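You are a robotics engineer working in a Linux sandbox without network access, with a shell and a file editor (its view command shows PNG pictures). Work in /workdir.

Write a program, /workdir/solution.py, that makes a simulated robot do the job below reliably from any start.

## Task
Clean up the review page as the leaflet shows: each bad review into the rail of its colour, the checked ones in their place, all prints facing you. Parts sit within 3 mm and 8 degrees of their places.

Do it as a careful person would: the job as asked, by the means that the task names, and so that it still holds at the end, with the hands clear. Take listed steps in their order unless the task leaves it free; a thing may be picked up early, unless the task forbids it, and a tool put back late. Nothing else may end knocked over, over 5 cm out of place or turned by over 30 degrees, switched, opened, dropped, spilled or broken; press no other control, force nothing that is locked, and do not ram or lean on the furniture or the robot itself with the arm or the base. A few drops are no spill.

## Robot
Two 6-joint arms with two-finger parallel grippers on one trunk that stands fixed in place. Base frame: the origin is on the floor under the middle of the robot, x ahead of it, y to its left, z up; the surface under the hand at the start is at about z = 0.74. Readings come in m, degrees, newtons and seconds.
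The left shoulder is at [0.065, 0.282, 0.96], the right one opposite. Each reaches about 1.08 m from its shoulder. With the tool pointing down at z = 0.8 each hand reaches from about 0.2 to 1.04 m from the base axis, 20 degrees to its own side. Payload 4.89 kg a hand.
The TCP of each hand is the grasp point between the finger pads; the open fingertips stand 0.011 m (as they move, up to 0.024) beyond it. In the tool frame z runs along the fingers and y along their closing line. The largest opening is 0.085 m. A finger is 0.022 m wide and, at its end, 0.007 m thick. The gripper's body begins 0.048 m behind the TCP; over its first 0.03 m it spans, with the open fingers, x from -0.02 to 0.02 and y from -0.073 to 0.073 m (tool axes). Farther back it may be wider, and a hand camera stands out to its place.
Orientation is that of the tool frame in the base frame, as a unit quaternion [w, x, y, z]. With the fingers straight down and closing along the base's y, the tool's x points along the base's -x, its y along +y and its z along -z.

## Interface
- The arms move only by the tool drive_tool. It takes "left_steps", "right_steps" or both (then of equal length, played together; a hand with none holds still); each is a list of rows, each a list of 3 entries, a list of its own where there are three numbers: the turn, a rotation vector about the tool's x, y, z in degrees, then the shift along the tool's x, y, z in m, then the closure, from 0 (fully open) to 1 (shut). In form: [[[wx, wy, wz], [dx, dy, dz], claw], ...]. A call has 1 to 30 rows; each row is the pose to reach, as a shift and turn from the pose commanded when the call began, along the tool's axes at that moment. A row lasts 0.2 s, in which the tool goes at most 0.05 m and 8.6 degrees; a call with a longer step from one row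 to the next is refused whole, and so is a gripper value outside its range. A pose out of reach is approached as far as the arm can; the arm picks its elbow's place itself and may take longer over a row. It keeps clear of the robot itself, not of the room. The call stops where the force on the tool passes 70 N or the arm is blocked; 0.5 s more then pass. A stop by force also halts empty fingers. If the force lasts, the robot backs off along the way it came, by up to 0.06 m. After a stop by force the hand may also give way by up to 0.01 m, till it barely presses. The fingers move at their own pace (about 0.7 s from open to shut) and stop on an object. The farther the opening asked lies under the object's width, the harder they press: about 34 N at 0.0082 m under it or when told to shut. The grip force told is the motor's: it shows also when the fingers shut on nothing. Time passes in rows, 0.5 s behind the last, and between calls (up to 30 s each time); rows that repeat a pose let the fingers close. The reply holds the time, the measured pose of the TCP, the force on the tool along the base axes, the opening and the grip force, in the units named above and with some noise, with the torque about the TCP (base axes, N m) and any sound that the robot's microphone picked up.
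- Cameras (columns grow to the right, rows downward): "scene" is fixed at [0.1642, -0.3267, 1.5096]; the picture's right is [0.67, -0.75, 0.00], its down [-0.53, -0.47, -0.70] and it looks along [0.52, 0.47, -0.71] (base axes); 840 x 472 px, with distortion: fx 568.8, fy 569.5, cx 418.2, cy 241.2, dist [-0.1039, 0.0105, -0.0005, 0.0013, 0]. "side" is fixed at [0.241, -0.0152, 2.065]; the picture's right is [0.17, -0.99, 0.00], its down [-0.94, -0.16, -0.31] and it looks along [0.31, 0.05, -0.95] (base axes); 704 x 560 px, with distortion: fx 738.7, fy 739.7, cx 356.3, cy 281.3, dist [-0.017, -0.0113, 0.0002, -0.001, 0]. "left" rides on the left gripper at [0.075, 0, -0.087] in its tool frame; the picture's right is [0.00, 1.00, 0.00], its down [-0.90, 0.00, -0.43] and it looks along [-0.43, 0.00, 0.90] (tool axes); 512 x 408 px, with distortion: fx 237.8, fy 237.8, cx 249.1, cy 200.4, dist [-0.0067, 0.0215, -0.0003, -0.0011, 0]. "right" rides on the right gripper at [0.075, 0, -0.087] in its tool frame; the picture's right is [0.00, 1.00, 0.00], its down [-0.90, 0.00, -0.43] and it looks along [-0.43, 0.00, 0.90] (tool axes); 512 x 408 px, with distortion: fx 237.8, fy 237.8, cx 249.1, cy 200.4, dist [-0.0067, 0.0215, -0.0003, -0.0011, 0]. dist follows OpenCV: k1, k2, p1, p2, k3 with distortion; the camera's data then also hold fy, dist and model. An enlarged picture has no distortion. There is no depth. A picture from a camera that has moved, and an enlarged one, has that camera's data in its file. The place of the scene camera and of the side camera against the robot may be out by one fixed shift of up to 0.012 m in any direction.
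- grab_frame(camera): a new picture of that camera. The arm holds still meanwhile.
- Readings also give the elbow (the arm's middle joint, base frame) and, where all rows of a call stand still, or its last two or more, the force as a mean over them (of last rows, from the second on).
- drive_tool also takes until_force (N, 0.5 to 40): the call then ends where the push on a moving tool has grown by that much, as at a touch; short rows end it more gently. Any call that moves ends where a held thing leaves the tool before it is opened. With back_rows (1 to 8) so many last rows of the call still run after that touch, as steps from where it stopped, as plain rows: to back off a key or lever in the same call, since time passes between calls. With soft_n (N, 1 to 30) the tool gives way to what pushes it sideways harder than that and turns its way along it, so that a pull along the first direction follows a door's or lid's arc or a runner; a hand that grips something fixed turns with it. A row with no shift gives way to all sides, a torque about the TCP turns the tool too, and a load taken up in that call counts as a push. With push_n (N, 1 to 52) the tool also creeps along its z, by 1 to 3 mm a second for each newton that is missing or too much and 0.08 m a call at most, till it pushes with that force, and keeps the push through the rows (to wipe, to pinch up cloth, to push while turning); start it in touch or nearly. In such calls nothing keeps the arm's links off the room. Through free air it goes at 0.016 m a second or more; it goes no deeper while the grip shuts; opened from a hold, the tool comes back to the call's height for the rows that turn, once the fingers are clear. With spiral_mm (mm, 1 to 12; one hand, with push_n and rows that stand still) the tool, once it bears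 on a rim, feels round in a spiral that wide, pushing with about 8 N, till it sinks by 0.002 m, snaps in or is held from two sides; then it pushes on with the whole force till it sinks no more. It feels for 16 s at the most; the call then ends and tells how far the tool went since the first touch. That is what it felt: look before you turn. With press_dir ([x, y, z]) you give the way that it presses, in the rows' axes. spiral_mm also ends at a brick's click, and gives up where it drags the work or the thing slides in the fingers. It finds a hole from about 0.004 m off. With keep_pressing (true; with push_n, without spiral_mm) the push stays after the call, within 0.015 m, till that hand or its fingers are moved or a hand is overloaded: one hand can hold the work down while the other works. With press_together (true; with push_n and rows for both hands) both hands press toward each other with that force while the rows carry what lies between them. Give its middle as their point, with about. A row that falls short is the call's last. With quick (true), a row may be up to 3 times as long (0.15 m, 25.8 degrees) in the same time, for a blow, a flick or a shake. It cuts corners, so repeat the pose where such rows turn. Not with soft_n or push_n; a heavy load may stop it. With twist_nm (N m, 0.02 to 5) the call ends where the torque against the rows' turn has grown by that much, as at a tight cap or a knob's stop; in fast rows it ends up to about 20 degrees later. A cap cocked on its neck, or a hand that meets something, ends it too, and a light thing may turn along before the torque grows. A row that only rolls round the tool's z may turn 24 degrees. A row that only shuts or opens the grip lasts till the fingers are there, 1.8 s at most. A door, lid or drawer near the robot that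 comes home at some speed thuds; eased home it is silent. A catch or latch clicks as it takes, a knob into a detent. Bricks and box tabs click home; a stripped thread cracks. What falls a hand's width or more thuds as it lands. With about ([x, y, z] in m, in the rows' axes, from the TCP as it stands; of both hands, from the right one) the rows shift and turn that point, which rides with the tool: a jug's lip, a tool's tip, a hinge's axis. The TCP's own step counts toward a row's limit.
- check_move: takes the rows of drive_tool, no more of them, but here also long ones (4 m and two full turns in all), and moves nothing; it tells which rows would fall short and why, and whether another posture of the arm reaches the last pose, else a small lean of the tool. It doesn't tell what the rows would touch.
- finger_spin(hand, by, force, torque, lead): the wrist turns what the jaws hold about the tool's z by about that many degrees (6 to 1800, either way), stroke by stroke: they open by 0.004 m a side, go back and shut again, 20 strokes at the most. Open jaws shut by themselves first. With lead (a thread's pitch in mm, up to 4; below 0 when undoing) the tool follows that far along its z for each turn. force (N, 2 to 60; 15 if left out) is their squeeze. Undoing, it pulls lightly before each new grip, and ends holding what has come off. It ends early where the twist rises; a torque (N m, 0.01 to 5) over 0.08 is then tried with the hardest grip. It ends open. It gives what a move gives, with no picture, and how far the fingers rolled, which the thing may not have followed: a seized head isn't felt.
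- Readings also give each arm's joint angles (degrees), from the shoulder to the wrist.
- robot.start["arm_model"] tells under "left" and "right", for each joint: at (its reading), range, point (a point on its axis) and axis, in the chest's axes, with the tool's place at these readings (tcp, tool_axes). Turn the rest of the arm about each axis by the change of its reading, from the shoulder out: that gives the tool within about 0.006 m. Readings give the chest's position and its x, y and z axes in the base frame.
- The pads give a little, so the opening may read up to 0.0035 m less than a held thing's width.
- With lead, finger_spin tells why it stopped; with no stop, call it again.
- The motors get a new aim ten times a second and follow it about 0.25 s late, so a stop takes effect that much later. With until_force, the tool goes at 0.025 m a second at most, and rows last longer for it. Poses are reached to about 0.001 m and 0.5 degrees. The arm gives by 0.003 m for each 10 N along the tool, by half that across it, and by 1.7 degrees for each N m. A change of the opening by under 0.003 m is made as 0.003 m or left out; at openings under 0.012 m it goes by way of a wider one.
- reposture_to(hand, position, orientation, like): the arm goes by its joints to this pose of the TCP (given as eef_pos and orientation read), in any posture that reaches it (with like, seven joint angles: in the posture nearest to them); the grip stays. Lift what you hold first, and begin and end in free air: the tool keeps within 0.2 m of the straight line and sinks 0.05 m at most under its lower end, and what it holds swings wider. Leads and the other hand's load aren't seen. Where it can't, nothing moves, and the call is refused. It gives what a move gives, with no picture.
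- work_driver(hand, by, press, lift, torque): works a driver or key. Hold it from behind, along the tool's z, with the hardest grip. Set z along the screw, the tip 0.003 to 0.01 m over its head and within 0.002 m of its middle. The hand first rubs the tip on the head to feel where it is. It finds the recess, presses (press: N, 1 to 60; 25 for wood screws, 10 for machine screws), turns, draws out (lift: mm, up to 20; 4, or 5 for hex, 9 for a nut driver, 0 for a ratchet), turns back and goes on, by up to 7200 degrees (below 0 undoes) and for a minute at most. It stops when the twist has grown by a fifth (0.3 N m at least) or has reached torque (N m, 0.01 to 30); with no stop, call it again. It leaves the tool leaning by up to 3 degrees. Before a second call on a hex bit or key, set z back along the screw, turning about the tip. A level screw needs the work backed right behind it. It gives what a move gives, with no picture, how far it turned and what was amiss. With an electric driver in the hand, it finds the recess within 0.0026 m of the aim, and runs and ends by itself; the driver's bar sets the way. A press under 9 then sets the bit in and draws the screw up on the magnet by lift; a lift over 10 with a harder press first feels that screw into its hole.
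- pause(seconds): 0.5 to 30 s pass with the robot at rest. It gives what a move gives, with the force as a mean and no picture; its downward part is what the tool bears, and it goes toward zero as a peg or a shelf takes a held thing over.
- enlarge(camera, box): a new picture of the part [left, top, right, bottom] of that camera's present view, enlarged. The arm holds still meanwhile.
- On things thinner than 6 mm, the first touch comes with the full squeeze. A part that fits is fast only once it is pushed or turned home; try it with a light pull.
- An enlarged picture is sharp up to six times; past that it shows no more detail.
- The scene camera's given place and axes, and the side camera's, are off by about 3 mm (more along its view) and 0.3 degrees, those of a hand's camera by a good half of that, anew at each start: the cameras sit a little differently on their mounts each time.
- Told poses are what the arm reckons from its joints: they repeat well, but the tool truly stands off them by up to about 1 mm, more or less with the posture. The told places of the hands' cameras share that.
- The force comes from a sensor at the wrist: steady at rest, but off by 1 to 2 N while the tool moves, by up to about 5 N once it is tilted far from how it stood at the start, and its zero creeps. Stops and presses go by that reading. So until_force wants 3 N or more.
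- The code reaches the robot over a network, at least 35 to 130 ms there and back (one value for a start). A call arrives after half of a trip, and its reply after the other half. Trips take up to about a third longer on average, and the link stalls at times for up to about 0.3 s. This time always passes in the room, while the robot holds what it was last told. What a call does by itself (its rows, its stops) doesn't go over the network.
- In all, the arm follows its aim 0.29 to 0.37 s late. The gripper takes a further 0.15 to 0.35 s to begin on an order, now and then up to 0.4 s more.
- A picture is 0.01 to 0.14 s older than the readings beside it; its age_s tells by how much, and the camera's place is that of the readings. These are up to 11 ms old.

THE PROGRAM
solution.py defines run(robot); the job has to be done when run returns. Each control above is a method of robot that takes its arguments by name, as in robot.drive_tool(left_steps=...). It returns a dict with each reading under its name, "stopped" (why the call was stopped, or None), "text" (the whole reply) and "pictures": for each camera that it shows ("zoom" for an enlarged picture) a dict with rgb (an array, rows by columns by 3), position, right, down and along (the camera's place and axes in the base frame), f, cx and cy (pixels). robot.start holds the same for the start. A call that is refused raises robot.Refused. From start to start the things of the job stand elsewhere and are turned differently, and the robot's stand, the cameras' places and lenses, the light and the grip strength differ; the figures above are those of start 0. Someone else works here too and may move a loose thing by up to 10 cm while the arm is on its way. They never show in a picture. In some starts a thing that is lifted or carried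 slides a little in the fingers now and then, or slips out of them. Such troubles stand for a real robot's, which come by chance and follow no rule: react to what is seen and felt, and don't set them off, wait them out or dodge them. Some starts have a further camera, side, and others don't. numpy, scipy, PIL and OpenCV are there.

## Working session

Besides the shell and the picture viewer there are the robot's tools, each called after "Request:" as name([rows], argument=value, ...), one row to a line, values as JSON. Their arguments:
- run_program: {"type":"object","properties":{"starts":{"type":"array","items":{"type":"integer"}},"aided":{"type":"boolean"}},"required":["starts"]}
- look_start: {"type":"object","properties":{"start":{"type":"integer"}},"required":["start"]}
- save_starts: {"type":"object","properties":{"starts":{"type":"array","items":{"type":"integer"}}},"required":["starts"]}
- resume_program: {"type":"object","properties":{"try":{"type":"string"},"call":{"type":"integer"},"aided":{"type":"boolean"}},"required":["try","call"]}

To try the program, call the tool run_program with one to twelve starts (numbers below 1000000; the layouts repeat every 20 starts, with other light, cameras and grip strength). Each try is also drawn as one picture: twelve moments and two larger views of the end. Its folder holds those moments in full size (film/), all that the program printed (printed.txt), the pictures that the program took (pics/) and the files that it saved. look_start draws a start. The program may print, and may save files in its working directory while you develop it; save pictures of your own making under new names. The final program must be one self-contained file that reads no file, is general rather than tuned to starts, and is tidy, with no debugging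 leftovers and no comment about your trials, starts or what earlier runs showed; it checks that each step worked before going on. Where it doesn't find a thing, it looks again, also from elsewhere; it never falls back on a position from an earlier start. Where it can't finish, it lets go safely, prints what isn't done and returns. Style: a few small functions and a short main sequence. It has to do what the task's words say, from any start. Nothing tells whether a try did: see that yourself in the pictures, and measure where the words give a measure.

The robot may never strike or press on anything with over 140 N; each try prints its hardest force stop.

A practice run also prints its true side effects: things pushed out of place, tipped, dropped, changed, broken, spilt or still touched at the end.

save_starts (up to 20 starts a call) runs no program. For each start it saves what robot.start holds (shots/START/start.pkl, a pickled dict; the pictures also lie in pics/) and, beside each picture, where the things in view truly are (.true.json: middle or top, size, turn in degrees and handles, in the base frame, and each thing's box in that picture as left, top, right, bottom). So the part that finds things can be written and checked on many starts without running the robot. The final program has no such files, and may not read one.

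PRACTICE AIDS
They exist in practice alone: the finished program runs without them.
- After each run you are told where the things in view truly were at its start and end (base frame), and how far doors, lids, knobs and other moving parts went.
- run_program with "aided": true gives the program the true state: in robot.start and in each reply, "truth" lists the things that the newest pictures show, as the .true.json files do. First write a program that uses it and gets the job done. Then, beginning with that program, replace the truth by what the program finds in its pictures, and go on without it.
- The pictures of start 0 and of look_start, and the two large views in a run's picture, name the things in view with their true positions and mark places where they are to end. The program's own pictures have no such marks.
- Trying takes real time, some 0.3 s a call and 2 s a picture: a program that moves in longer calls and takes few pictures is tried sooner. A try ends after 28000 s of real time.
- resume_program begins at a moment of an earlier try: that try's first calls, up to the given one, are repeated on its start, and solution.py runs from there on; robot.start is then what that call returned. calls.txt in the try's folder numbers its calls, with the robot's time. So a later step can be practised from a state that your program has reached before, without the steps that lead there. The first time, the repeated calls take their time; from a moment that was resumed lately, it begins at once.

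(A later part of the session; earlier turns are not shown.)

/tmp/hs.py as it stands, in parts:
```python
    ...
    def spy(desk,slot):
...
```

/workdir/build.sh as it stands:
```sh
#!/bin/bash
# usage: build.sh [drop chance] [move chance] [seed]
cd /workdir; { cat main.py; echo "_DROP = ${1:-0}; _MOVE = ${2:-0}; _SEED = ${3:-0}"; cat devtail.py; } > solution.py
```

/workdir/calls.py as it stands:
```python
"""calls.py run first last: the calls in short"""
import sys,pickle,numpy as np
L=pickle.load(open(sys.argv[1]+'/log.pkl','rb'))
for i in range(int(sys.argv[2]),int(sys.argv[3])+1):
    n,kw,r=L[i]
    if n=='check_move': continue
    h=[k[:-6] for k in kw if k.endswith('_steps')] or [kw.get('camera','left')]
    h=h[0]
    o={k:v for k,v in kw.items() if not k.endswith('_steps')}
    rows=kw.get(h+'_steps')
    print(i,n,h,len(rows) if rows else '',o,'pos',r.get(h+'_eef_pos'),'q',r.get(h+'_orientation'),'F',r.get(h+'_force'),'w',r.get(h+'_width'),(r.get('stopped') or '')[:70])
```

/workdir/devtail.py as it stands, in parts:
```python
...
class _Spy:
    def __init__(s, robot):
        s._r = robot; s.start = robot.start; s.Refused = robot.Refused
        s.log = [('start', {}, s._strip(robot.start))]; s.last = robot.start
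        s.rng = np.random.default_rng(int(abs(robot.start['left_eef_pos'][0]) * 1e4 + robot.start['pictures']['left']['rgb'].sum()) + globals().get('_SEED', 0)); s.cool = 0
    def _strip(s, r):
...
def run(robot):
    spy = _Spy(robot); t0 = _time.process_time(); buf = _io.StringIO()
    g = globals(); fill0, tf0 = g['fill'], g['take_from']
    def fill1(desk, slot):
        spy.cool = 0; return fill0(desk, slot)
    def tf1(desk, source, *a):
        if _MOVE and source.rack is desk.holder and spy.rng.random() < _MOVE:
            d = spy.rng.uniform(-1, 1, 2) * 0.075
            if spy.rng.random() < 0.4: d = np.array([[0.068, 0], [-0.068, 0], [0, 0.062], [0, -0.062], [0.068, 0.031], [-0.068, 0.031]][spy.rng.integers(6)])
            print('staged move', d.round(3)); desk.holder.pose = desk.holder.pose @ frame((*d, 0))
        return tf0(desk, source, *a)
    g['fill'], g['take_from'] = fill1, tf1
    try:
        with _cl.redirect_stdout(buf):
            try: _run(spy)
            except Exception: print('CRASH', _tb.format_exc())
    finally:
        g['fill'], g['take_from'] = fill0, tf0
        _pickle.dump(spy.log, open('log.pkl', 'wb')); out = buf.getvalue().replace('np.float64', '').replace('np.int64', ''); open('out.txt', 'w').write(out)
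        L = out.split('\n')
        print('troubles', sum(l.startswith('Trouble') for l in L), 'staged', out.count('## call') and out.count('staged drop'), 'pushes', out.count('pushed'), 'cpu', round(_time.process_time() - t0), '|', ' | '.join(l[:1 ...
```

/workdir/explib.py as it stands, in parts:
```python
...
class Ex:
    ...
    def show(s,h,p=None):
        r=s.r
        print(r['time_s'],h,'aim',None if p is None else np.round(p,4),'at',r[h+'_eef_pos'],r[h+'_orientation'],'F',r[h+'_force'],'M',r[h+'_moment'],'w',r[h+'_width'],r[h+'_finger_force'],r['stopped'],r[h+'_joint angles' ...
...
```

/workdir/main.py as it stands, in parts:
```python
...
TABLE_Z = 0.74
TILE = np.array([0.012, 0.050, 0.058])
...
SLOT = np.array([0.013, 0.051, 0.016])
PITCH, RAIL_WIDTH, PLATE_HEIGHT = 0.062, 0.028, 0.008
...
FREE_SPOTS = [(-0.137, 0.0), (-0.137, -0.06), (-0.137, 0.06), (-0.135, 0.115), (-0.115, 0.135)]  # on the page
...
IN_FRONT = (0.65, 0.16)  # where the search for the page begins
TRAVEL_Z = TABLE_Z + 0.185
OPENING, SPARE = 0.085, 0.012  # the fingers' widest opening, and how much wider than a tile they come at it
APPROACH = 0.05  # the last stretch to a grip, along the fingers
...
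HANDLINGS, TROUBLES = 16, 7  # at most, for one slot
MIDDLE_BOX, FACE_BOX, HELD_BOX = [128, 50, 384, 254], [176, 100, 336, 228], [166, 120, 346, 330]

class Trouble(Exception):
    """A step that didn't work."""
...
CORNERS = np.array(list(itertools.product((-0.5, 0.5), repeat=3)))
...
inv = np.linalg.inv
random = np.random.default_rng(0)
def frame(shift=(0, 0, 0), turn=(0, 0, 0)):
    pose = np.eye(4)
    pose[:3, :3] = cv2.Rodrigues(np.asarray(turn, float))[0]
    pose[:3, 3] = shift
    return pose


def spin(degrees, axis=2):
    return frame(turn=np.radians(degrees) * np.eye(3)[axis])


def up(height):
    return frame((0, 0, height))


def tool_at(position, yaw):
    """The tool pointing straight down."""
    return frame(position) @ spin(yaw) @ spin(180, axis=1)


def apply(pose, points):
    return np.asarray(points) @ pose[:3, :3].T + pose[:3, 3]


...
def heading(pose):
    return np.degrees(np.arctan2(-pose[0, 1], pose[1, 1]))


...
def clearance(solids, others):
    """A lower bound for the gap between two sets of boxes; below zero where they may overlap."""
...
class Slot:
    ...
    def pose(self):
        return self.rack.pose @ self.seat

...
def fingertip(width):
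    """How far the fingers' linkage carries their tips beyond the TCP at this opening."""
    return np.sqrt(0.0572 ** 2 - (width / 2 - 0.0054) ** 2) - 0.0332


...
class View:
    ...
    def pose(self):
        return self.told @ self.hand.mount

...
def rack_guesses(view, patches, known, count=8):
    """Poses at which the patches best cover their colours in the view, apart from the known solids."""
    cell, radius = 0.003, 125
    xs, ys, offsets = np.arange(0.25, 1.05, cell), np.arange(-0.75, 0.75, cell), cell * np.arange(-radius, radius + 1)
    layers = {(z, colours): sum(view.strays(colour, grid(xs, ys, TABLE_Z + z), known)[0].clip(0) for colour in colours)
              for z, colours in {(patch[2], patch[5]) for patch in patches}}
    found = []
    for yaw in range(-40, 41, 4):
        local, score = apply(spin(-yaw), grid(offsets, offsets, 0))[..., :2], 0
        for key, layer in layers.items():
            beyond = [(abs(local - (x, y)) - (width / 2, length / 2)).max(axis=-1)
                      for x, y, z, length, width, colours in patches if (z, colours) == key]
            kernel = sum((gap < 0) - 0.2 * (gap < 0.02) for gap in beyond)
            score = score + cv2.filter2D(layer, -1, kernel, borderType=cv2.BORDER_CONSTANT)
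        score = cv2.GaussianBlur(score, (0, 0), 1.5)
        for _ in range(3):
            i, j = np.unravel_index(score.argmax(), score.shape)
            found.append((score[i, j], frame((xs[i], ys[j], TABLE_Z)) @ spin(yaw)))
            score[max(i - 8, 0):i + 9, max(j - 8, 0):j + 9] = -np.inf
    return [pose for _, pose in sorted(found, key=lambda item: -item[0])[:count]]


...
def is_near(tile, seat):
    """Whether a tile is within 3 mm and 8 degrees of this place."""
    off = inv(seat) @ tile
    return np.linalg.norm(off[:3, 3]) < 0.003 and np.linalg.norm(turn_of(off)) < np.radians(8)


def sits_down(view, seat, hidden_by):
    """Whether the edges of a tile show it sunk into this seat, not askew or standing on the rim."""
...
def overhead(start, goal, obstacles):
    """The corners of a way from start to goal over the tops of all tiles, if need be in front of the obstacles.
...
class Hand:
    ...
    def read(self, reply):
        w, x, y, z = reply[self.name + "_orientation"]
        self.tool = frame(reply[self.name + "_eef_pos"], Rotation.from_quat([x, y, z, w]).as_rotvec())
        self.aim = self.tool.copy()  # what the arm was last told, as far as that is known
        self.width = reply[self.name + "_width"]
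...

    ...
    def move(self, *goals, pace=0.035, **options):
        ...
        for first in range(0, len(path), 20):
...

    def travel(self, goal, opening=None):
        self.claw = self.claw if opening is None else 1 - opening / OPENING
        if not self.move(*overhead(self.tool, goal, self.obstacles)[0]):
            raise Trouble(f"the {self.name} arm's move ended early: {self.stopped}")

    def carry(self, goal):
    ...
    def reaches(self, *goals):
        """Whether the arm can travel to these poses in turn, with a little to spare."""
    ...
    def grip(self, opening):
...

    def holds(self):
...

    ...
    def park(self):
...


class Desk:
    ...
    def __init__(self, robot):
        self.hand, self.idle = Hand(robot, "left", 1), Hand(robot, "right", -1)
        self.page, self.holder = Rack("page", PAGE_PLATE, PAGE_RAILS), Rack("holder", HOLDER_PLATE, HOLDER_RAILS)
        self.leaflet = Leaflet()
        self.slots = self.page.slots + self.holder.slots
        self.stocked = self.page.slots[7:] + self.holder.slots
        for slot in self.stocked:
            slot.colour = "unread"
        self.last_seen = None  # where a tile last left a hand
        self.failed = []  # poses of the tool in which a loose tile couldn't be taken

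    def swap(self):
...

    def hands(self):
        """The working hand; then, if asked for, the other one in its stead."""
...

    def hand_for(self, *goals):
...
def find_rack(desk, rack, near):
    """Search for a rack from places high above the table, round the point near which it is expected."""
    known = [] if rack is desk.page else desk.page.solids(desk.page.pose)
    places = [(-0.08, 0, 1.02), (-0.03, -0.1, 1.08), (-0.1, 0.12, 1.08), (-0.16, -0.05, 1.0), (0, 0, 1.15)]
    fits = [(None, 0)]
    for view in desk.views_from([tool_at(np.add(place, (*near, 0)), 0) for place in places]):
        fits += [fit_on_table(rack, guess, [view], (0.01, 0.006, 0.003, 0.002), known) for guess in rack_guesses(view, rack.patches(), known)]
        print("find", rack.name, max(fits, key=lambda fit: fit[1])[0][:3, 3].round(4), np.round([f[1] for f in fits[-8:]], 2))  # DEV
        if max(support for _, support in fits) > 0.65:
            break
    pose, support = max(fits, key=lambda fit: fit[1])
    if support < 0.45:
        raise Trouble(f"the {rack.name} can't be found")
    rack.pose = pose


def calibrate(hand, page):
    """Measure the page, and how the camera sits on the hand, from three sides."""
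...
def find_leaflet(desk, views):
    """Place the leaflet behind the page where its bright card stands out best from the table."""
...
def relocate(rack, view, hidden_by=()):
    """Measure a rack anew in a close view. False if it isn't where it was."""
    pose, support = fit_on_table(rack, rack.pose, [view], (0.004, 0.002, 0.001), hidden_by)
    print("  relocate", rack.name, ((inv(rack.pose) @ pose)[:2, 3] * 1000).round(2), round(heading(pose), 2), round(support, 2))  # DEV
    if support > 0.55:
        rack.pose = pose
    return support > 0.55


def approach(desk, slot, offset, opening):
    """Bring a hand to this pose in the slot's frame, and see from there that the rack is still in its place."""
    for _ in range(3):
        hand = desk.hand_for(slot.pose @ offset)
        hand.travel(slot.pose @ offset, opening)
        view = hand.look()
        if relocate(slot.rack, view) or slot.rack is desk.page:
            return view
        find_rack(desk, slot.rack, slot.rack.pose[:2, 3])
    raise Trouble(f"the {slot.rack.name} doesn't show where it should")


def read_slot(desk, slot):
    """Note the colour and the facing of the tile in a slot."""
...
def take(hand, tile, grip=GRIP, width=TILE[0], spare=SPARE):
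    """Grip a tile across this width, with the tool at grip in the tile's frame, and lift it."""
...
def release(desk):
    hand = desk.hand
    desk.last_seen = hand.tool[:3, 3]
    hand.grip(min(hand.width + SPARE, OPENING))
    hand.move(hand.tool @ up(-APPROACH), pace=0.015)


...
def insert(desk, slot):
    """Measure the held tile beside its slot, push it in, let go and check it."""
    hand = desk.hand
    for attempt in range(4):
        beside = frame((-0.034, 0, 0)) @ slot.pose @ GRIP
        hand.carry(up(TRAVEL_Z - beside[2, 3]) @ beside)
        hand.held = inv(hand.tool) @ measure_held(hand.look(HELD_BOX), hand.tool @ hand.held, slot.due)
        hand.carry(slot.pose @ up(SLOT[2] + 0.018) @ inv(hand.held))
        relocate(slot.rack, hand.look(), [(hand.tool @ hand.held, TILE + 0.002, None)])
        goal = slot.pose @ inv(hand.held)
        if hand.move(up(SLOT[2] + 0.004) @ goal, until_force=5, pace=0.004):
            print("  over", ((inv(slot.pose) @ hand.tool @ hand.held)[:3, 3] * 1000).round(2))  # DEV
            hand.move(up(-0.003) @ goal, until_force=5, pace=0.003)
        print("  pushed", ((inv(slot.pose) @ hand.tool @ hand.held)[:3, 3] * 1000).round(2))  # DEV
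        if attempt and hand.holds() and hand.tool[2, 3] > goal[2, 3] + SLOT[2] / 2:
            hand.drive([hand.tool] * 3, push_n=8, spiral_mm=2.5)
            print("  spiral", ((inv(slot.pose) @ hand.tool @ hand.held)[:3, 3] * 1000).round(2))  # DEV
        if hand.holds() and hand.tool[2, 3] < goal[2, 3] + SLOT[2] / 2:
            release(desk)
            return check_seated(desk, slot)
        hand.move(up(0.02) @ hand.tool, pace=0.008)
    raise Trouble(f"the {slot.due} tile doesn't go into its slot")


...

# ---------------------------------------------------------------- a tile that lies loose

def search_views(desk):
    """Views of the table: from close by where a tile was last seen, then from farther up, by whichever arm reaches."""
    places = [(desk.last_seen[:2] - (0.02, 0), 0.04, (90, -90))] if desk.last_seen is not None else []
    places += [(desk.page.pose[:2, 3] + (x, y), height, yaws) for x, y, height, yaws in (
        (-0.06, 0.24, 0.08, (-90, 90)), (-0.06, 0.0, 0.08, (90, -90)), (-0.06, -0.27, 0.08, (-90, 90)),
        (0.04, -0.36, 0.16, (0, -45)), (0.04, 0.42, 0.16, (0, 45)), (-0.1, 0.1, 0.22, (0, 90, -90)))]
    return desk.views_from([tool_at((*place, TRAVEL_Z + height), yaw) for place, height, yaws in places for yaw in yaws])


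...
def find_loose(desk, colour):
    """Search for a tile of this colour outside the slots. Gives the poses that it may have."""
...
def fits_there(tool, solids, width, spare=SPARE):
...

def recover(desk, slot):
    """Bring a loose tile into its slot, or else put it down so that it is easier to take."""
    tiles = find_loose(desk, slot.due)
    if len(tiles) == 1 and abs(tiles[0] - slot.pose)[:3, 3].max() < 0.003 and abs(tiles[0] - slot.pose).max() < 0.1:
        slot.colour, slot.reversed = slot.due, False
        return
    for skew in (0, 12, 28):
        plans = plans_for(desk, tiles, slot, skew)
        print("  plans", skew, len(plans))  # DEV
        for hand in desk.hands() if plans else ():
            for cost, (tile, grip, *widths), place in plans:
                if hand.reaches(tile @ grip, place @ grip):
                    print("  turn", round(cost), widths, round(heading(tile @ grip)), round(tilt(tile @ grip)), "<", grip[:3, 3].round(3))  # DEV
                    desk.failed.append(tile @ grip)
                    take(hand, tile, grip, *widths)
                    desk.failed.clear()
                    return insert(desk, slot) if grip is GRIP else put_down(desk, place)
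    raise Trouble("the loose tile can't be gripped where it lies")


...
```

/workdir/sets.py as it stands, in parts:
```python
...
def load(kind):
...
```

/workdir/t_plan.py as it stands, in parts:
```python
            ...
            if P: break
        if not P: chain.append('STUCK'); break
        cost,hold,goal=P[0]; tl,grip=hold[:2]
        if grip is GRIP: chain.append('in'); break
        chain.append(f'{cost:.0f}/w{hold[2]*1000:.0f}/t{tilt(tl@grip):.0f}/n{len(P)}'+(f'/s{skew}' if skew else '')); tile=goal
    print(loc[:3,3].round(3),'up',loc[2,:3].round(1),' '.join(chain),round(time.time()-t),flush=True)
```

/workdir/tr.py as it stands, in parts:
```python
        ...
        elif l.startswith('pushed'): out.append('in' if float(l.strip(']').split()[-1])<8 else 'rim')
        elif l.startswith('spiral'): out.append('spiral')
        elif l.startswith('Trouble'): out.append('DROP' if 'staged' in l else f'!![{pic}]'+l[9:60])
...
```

```bash
cd /workdir && python - <<'EOF'
s=open('main.py').read()
def rep(a,b,n=1):
    global s
    assert s.count(a)==n,(a,s.count(a)); s=s.replace(a,b)
rep("[166, 120, 346, 330]","[166, 115, 346, 365]")
rep('''        self.claw = self.claw if opening is None else 1 - opening / OPENING
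        if not self.move(*overhead(self.tool, goal, self.obstacles)[0]):
            raise Trouble(f"the {self.name} arm's move ended early: {self.stopped}")
''','''        """Go overhead to the goal; down among the tiles, go slowly and stop at a touch."""
        self.claw = self.claw if opening is None else 1 - opening / OPENING
        way = overhead(self.tool, goal, self.obstacles)[0]
        if goal[2, 3] > TRAVEL_Z - 0.04:
            arrived = self.move(*way)
        else:
            arrived = (len(way) == 1 or self.move(*way[:-1])) and self.move(goal, until_force=12, pace=0.01)
        if not arrived:
            raise Trouble(f"the {self.name} arm's move ended early: {self.stopped}")
''')
rep('''"""Measure a rack anew in a close view. False if it isn't where it was."""''','''"""Measure a rack anew in a close view. Gives the share of its edges that show."""''')
rep('''        rack.pose = pose
    return support > 0.55
''','''        rack.pose = pose
    return support
''')
rep('''    for _ in range(3):
        hand = desk.hand_for(slot.pose @ offset)''','''    for enough in (0.7, 0.55, 0.55):
        hand = desk.hand_for(slot.pose @ offset)''')
rep("if relocate(slot.rack, view) or slot.rack is desk.page:","if relocate(slot.rack, view) > enough or slot.rack is desk.page:")
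rep("hand.move(hand.tool @ up(-APPROACH), pace=0.015)","hand.move(hand.tool @ up(-APPROACH), until_force=12, pace=0.01)")
rep("hand.move(up(-0.003) @ goal, until_force=5, pace=0.003)","hand.move(up(-0.007) @ goal, until_force=5, pace=0.003)")
a=s.index("        if hand.holds() and hand.tool[2, 3] < goal[2, 3] + SLOT[2] / 2:"); b=s.index("# ---------------------------------------------------------------- a tile that lies loose")
s=s[:a]+'''        if hand.holds() and -0.004 < hand.tool[2, 3] - goal[2, 3] < SLOT[2] / 2:
            release(desk)
            if not check_seat(desk, slot, slot.due):
                raise Trouble(f"the {slot.due} tile doesn't sit right")
            return
        hand.move(up(0.025) @ hand.tool, pace=0.008)
    raise Trouble(f"the {slot.due} tile doesn't go into its slot")


def check_seat(desk, slot, colour):
    """Look whether a tile of this colour sits down in the slot with its print to the front, and note it if so."""
    slot.colour = colour
    view = read_slot(desk, slot)
    facing, slot.colour = slot.colour == colour and not slot.reversed, None
    if facing and sits_down(view, slot.pose, desk.solids()):
        slot.colour = colour
    return slot.colour == colour


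'''+s[b:]
a=s.index("def recover(desk, slot):"); b=s.index("    for skew in (0, 12, 28):")
s=s[:a]+'''def ways_out(desk, tile):
    """Straight ways to slide a tile under the shut fingers, those that end with most room round it first."""
    solids, found = desk.solids(), []
    tall = [box for box in solids if apply(box[0], CORNERS * box[1])[:, 2].max() > TABLE_Z + 2 * PLATE_HEIGHT]
    touch = tile[:3, 3] + (0, 0, (TILE / 2 / (abs(tile[2, :3]) + 1e-9)).min() + fingertip(0))
    front = apply(desk.page.pose, (*FREE_SPOTS[0], 0))
    for yaw, angle in itertools.product(range(-90, 91, 30), np.radians(np.arange(0, 360, 15))):
        for length in np.arange(0, 0.11, 0.01):
            shift = frame(length * np.array([np.cos(angle), np.sin(angle), 0]))
            start, slid = tool_at(touch, yaw), [(up(0.002) @ shift @ tile, TILE - 0.004, None)]
            if clearance(slid, solids) < 0 or not fits_there(shift @ start, solids, 0, 0):
                break
            to_front = front[:2] - (shift @ tile)[:2, 3]
            if length > 0.015 and to_front[0] < 0.01:
                found.append((min(clearance(slid, tall), 0.04) - 0.15 * np.linalg.norm(to_front), start, shift @ start))
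    return [way[1:] for way in sorted(found, key=lambda way: -way[0])[:30]]


def drag(desk, tile):
    """Press lightly on a tile that can't be gripped where it lies, and slide it away from there."""
    ways = ways_out(desk, tile)
    for hand in desk.hands() if ways else ():
        for start, end in ways:
            if hand.reaches(start, end):
                print("  drag", start[:3, 3].round(3), end[:3, 3].round(3), round(heading(start)))  # DEV
                hand.travel(up(0.02) @ start, 0)
                hand.move(up(-0.005) @ start, until_force=4, pace=0.003)
                hand.move(end @ inv(start) @ hand.tool, push_n=5, pace=0.005)
                print("  dragged", ((hand.tool - end)[:3, 3] * 1000).round(1), hand.stopped)  # DEV
                return release(desk)
    raise Trouble("the loose tile can't be got at where it lies")


def recover(desk, slot):
    """Bring a loose tile into its slot, or else to where it is easier to take."""
    below = [other for other in desk.slots if not other.colour and np.linalg.norm(other.pose[:2, 3] - desk.last_seen[:2]) < 0.02]
    if below and check_seat(desk, below[0], slot.due):
        return
    tiles = find_loose(desk, slot.due)
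    if len(tiles) == 1 and is_near(tiles[0], slot.pose):
        slot.colour, slot.reversed = slot.due, False
        return
'''+s[b:]
rep('''    raise Trouble("the loose tile can't be gripped where it lies")
''','''    drag(desk, tiles[0])
''')
rep('''        self.last_seen = None  # where a tile last left a hand''','''        self.last_seen = np.array(IN_FRONT)  # where a tile last left a hand''')
rep('''    places = [(desk.last_seen[:2] - (0.02, 0), 0.04, (90, -90))] if desk.last_seen is not None else []
''','''    places = [(desk.last_seen[:2] - (0.02, 0), 0.04, (90, -90))]
''')
open('main.py','w').write(s)

s=open('t_plan.py').read()
rep("        if not P: chain.append('STUCK'); break","""        if not P:
            W=ways_out(d,tile)
            if not W: chain.append('STUCK'); break
            sh=W[0][1]@inv(W[0][0]); chain.append(f'drag{(sh[:2,3]*1000).round()}'); tile=sh@tile
            while clearance([(up(-0.0005)@tile,TILE,None)],S)>0: tile=up(-0.0005)@tile
            continue""")
rep("    print(loc[:3,3]","    if 'drag' in str(chain) or 'STUCK' in chain: print(n,loc[:3,3]")
open('t_plan.py','w').write(s)
EOF
export OMP_NUM_THREADS=1 OPENBLAS_NUM_THREADS=1; (timeout 550 python t_plan.py 1 200 > /tmp/p1.txt &) ; timeout 550 python t_plan.py 2 200; cat /tmp/p1.txt
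```

```text
91 [-0.051 -0.132  0.014] up [ 1. -0. -0.] drag[-90.   0.] 179/w58/t30/n15 -45/w12/t45/n22 in 5
100 [-0.074  0.144  0.014] up [-1. -0.  0.] drag[-69. -40.] 108/w58/t45/n14 -45/w12/t45/n26 in 4
128 [0.026 0.107 0.033] up [-0.  1. -0.] STUCK 4
169 [-0.041 -0.161  0.014] up [-1.  0. -0.] drag[-97.  26.] 107/w58/t45/n22 -46/w12/t45/n26 in 4
178 [-0.007  0.159  0.038] up [0.2 0.  1. ] drag[-43. -25.] -15/w12/t18/n4 in 6
8 [-0.064  0.138  0.014] up [ 1. -0.  0.] drag[-77. -21.] 210/w50/t45/n6 94/w12/t60/n32 -45/w12/t45/n36 in 5
16 [-0.053  0.13   0.014] up [1. 0. 0.] drag[-87. -23.] 177/w58/t30/n14 -45/w12/t45/n36 in 4
37 [-0.062  0.135  0.014] up [1. 0. 0.] drag[-80.   0.] 9/w50/t45/n19 in 3
71 [-0.051  0.133  0.014] up [ 1.  0. -0.] drag[-50.   0.] 342/w50/t15/n2 69/w50/t45/n10 in 4
74 [-0.041 -0.137  0.014] up [ 1.  0. -0.] drag[-100.    0.] 69/w50/t45/n8 in 4
92 [-0.027 -0.161  0.014] up [-1. -0.  0.] drag[-97.  26.] 107/w58/t45/n10 -46/w12/t45/n40 in 4
```

```bash
cd /workdir && python - <<'EOF'
import pickle
L=pickle.load(open('runs/016_start128/log.pkl','rb'))
for t in L[0][2]['truth']: print(t['name'],t['centre'],t['yaw'])
EOF
grep -E "^(calibrate|leaflet|find)" runs/016_start128/out.txt | head -6 | cut -c1-150; python calls.py runs/016_start128 486 497 | cut -c1-200; sed -n 490,497p runs/016_start128/calls.txt
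```

```text
fake review tile [0.625, 0.071, 0.789] -90.0
spam tile [0.625, 0.009, 0.789] -90.0
complaint tile [0.625, -0.053, 0.789] -90.0
spam tile [0.7, 0.102, 0.811] -90.0
complaint tile [0.7, 0.04, 0.811] -90.0
fake review tile [0.7, -0.022, 0.811] -90.0
spam tile [0.7, -0.084, 0.811] -90.0
five-star tile [0.61, -0.218, 0.781] -91.0
four-star tile [0.609, -0.28, 0.781] -91.0
four-star tile [0.678, -0.218, 0.781] 89.0
five-star tile [0.677, -0.28, 0.781] -91.0
five-star tile [0.746, -0.188, 0.781] -91.0
four-star tile [0.746, -0.25, 0.781] -91.0
five-star tile [0.745, -0.312, 0.781] 89.0
tile holder [0.678, -0.249, 0.754] -91.0
dusting brush [0.755, 0.505, 0.797] -90.0
find page [0.698  0.0126 0.74  ] [0.7  0.34 0.27 0.31 0.27 0.26 0.58 0.27]
calibrate left [0.6995 0.0104 0.739 ] [ 1.54 -2.17 -0.95 -0.96 -1.12  1.61 -3.03  0.67 -0.67  0.24] 0.91
calibrate right [0.6985 0.0104 0.7391] [-1.05 -0.01  0.1   0.83  0.44  1.6   0.69 -0.32 -3.08 -2.26] 0.88
leaflet [ 0.941 -0.037] 3.1 0.86
find holder [ 0.676  -0.2479  0.74  ] [0.84 0.85 0.85 0.39 0.37 0.34 0.34 0.53]
find holder [ 0.6763 -0.2477  0.74  ] [0.85 0.85 0.86 0.85 0.37 0.35 0.36 0.37]
486 drive_tool right 2 {} pos [0.744, -0.311, 0.8498] q [0.001, 0.71, 0.705, -0.002] F [-0.3, 0.0, 0.0] w 0.0236 
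487 drive_tool right 7 {'until_force': 6} pos [0.7445, -0.311, 0.7994] q [-0.004, 0.71, 0.705, 0.0] F [-0.3, -0.4, 0.3] w 0.0236 
488 drive_tool right 2 {} pos [0.7444, -0.3111, 0.7993] q [-0.002, 0.71, 0.705, 0.004] F [-0.1, -0.7, 0.2] w 0.012 
489 drive_tool right 5 {} pos [0.7441, -0.3109, 0.8243] q [-0.002, 0.71, 0.705, 0.004] F [0.4, 0.1, -0.6] w 0.012 
491 drive_tool right 20 {} pos [0.6894, -0.1521, 0.925] q [-0.002, -0.306, 0.952, -0.002] F [-0.3, -0.3, -0.6] w 0.0 staged drop
492 drive_tool right 2 {} pos [0.6894, -0.1521, 0.925] q [-0.002, -0.306, 0.952, -0.002] F [-0.5, -0.6, -0.8] w 0.0 
493 drive_tool right 2 {} pos [0.6894, -0.1521, 0.925] q [-0.002, -0.306, 0.952, -0.002] F [-0.4, -0.7, -0.9] w 0.024 
495 drive_tool right 8 {} pos [0.6697, -0.152, 0.9648] q [0.001, -0.704, 0.71, 0.001] F [0.0, 0.5, -1.3] w 0.0852 
496 grab_frame right  {'camera': 'right'} pos None q None F None w None 
490 664.3 s drive_tool
491 666.0 s drive_tool
492 666.1 s check_move
493 670.6 s drive_tool
494 672.3 s drive_tool
495 673.3 s drive_tool
496 674.8 s drive_tool
497 674.9 s check_move
```

```bash
cd /workdir && python - <<'EOF'
s=open('devtail.py').read()
s=s.replace("""        s.rng = np.random.default_rng(int(abs(robot.start['left_eef_pos'][0]) * 1e4 + robot.start['pictures']['left']['rgb'].sum()) + globals().get('_SEED', 0)); s.cool = 0""",
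"""        s.rng = np.random.default_rng(int(abs(robot.start['left_eef_pos'][0]) * 1e4 + sum(p['rgb'].sum() for p in (robot.start.get('pictures') or {}).values())) + globals().get('_SEED', 0)); s.cool = 0""")
s=s.replace("""    g['fill'], g['take_from'] = fill1, tf1
""","""    def survey1(desk):   # for resumed tries: the slots' contents from the truth
        for h in (desk.hand, desk.idle): h.grip(OPENING); h.move(up(max(TRAVEL_Z - h.tool[2, 3], 0)) @ h.tool); h.park()
        T = spy.grab_frame(camera='scene')['truth']
        find_rack(desk, desk.page, IN_FRONT)
        def stock(rack):
            for slot in rack.slots:
                t = [t for t in T if t['name'].endswith(' tile') and np.linalg.norm(slot.pose[:3, 3] - t['centre']) < 0.008]
                slot.colour = {'spam': 'red', 'fake': 'orange', 'comp': 'blue', 'five': 'green', 'four': 'yellow'}[t[0]['name'][:4]] if t else None
                slot.reversed = bool(t) and t[0]['yaw'] > 0
        stock(desk.page)
        views = calibrate(desk.hand, desk.page); desk.swap(); find_leaflet(desk, views + calibrate(desk.hand, desk.page))
        t = next(t for t in T if t['name'] == 'tile holder'); desk.holder.pose = frame((*t['centre'][:2], TABLE_Z)) @ spin(t['yaw'] + 90); stock(desk.holder)
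        print('stock', [s.colour for s in desk.slots])
    if robot.start['time_s'] > 1: g['survey'] = survey1
    g['fill'], g['take_from'] = fill1, tf1
""")
open('devtail.py','w').write(s)
s=open('tr.py').read()
s=s.replace("elif l.startswith('spiral')","elif l.startswith('drag'): out.append(l)\n        elif l.startswith('spiral')")
open('tr.py','w').write(s)
EOF
./build.sh 0 0 0
```

```text
(no output)
```

Request:
resume_program(try="016_start128", call=496, aided=true)

```text
start 128: the program ran to its end; ended at 736 s after 41 calls; force stops 0; side effects: none; picture: runs/017_start128/film.png
truly, at the start (base frame, m): fake review tile middle [0.625, 0.071, 0.789], turned -90.0 degrees; spam tile middle [0.625, 0.009, 0.789], turned -90.0 degrees; complaint tile middle [0.625, -0.053, 0.789], turned -90.0 degrees; spam tile middle [0.7, 0.102, 0.811], turned -90.0 degrees; complaint tile middle [0.7, 0.04, 0.811], turned -90.0 degrees; fake review tile middle [0.7, -0.022, 0.811], turned -90.0 degrees; spam tile middle [0.7, -0.084, 0.811], turned -90.0 degrees; five-star tile middle [0.61, -0.218, 0.781], turned -91.0 degrees; four-star tile middle [0.609, -0.28, 0.781], turned -91.0 degrees; four-star tile middle [0.678, -0.218, 0.781], turned 89.0 degrees; five-star tile middle [0.677, -0.28, 0.781], turned -91.0 degrees; five-star tile middle [0.746, -0.188, 0.781], turned -91.0 degrees; four-star tile middle [0.746, -0.25, 0.781], turned -91.0 degrees; five-star tile middle [0.745, -0.312, 0.781], turned 89.0 degrees; tile holder middle [0.678, -0.249, 0.754], turned -91.0 degrees; dusting brush middle [0.755, 0.505, 0.797], turned -90.0 degrees
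truly, at the end (base frame, m): fake review tile middle [0.655, 0.217, 0.799], turned -90.0 degrees; spam tile middle [0.723, 0.186, 0.815], turned -90.0 degrees; complaint tile middle [0.587, 0.217, 0.783], turned -90.0 degrees; spam tile middle [0.723, 0.311, 0.815], turned -90.0 degrees; complaint tile middle [0.587, 0.279, 0.783], turned -90.0 degrees; fake review tile middle [0.655, 0.279, 0.799], turned -90.0 degrees; spam tile middle [0.723, 0.248, 0.815], turned -90.0 degrees; five-star tile middle [0.7, 0.102, 0.811], turned -90.0 degrees; four-star tile middle [0.609, -0.28, 0.781], turned -91.0 degrees; four-star tile middle [0.678, -0.218, 0.781], turned 89.0 degrees; five-star tile middle [0.7, 0.04, 0.811], turned -90.0 degrees; five-star tile middle [0.7, -0.022, 0.811], turned -90.0 degrees; four-star tile middle [0.746, -0.25, 0.781], turned -91.0 degrees; five-star tile middle [0.695, -0.151, 0.754], turned 69.0 degrees; tile holder middle [0.678, -0.249, 0.754], turned -91.0 degrees; leaflet middle [0.941, -0.038, 0.873], turned -87.0 degrees
troubles 0 staged 0 pushes 0 cpu 16 | CRASH Traceback (most recent call last):
```

```bash
cd /workdir && tail -12 runs/017_start128/out.txt | cut -c1-200; python - <<'EOF'
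import pickle
L=pickle.load(open('runs/017_start128/log.pkl','rb'))
print([t['name'] for n,k,r in L if k.get('camera')=='scene' for t in r['truth']])
EOF
```

```text
leaflet [ 0.941 -0.046] 3.1 0.86
CRASH Traceback (most recent call last):
  File "solution.py", line 1130, in run
    try: _run(spy)
         ~~~~^^^^^
  File "solution.py", line 1055, in run
    survey(desk)
    ~~~~~~^^^^^^
  File "solution.py", line 1124, in survey1
    t = next(t for t in T if t['name'] == 'tile holder'); desk.holder.pose = frame((*t['centre'][:2], TABLE_Z)) @ spin(t['yaw'] + 90); stock(desk.holder)
StopIteration

['fake review tile', 'spam tile', 'complaint tile', 'spam tile', 'complaint tile', 'fake review tile', 'spam tile', 'five-star tile', 'four-star tile', 'four-star tile', 'five-star tile', 'five-star tile', 'four-star tile', 'five-star tile', 'caddy', 'face plate']
```

```bash
cd /workdir && python - <<'EOF'
s=open('devtail.py').read()
s=s.replace("t = next(t for t in T if t['name'] == 'tile holder');","t = next(t for _, _, r in spy.log for t in r.get('truth') or [] if t['name'] == 'tile holder');")
open('devtail.py','w').write(s)
EOF
./build.sh 0 0 0; wc -l main.py
```

```text
1063 main.py
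```

Request:
resume_program(try="016_start128", call=496, aided=true)

```text
start 128: the program ran to its end; ended at 1017 s after 201 calls; force stops 0; side effects: none; picture: runs/018_start128/film.png
truly, at the start (base frame, m): fake review tile middle [0.625, 0.071, 0.789], turned -90.0 degrees; spam tile middle [0.625, 0.009, 0.789], turned -90.0 degrees; complaint tile middle [0.625, -0.053, 0.789], turned -90.0 degrees; spam tile middle [0.7, 0.102, 0.811], turned -90.0 degrees; complaint tile middle [0.7, 0.04, 0.811], turned -90.0 degrees; fake review tile middle [0.7, -0.022, 0.811], turned -90.0 degrees; spam tile middle [0.7, -0.084, 0.811], turned -90.0 degrees; five-star tile middle [0.61, -0.218, 0.781], turned -91.0 degrees; four-star tile middle [0.609, -0.28, 0.781], turned -91.0 degrees; four-star tile middle [0.678, -0.218, 0.781], turned 89.0 degrees; five-star tile middle [0.677, -0.28, 0.781], turned -91.0 degrees; five-star tile middle [0.746, -0.188, 0.781], turned -91.0 degrees; four-star tile middle [0.746, -0.25, 0.781], turned -91.0 degrees; five-star tile middle [0.745, -0.312, 0.781], turned 89.0 degrees; tile holder middle [0.678, -0.249, 0.754], turned -91.0 degrees; dusting brush middle [0.755, 0.505, 0.797], turned -90.0 degrees
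truly, at the end (base frame, m): fake review tile middle [0.655, 0.217, 0.799], turned -90.0 degrees; spam tile middle [0.723, 0.186, 0.815], turned -90.0 degrees; complaint tile middle [0.587, 0.217, 0.783], turned -90.0 degrees; spam tile middle [0.723, 0.311, 0.815], turned -90.0 degrees; complaint tile middle [0.587, 0.279, 0.783], turned -90.0 degrees; fake review tile middle [0.655, 0.279, 0.799], turned -90.0 degrees; spam tile middle [0.723, 0.248, 0.815], turned -90.0 degrees; five-star tile middle [0.7, 0.102, 0.811], turned -90.0 degrees; four-star tile middle [0.625, 0.071, 0.789], turned -90.0 degrees; four-star tile middle [0.625, 0.009, 0.789], turned -90.0 degrees; five-star tile middle [0.7, 0.04, 0.811], turned -90.0 degrees; five-star tile middle [0.7, -0.022, 0.811], turned -90.0 degrees; four-star tile middle [0.625, -0.052, 0.789], turned -90.0 degrees; five-star tile middle [0.7, -0.083, 0.811], turned -90.0 degrees; caddy middle [0.57, 0.57, 0.757], turned -90.0 degrees; face plate middle [0.613, -0.685, 0.764], turned -90.0 degrees
troubles 0 staged 0 pushes 4 cpu 39 | Done: all tiles sit in their places.
```

```bash
cd /workdir && python tr.py runs/018_start128; grep -E "held|misfit" runs/018_start128/out.txt; grep -n -B3 -A12 "drag " runs/018_start128/out.txt | grep pic; wc -l main.py main_v3.py; awk 'length>125' main.py | grep -v DEV | wc -l
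```

```text
== runs/018_start128

  @61 v2 green [0.693, -0.15, 0.754] tilt90 err2.2 0.8/0.8 c[0.03 1.33 ] p0/0 p12/0 p28/0 drag [ 0.693 -0.15   0.784] [ 0.597 -0.124  0.784] -90 dragged [ 0.7  0.7 -1.1] None 
  @84 v1 green [0.593, -0.123, 0.754] tilt90 err1.6 0.81/0.86 c[1.02 0.02 ] p0/18 T5 [0.05, 0.012] -20 45 S[0.6 0.5 0.8] 0.05 
  @111 v1 green [0.563, 0.01, 0.776] tilt0 err1.7 0.83/0.94 c[0.03 0.07 0.05 1.2 ] p0/40 T-100 [] 31 0 in in in in
  held 0 1.0 [-0.7  0.6  0.9] [-0.5 -0.1  0. ] 1.0
  misfit [ 0.   0.3 -0. ] [-0.4  0.1 -0.2] [1.   1.   0.67 0.56]
  held 0 1.0 [-1.  -0.4  0.6] [-0.3 -0.2  0.1] 1.0
  misfit [-0.  -0.3  0. ] [-0.1 -0.3 -0.2] [1.   0.96 0.81 0.57]
  held 0 0.98 [-1.4  0.4  0.2] [-0.4 -0.   0. ] 1.0
  misfit [-0.  -0.1 -0. ] [-0.2 -0.5  0. ] [1.   0.76 0.62 0.83]
  held 0 0.97 [-1.  -0.4  0.5] [-0.3 -0.1  0. ] 1.0
  misfit [-0.   0.4 -0.2] [-0.2 -0.6 -0. ] [1.   0.75 0.59 0.76]
45-      pic 72
47-      pic 75
48-      pic 76
49-      pic 79
50-      pic 80
51-      pic 83
52-      pic 84
  1063 main.py
  1010 main_v3.py
  2073 total
10
```

```bash
cd /workdir && ./build.sh 0.15 0.4 3
```

```text
(no output)
```

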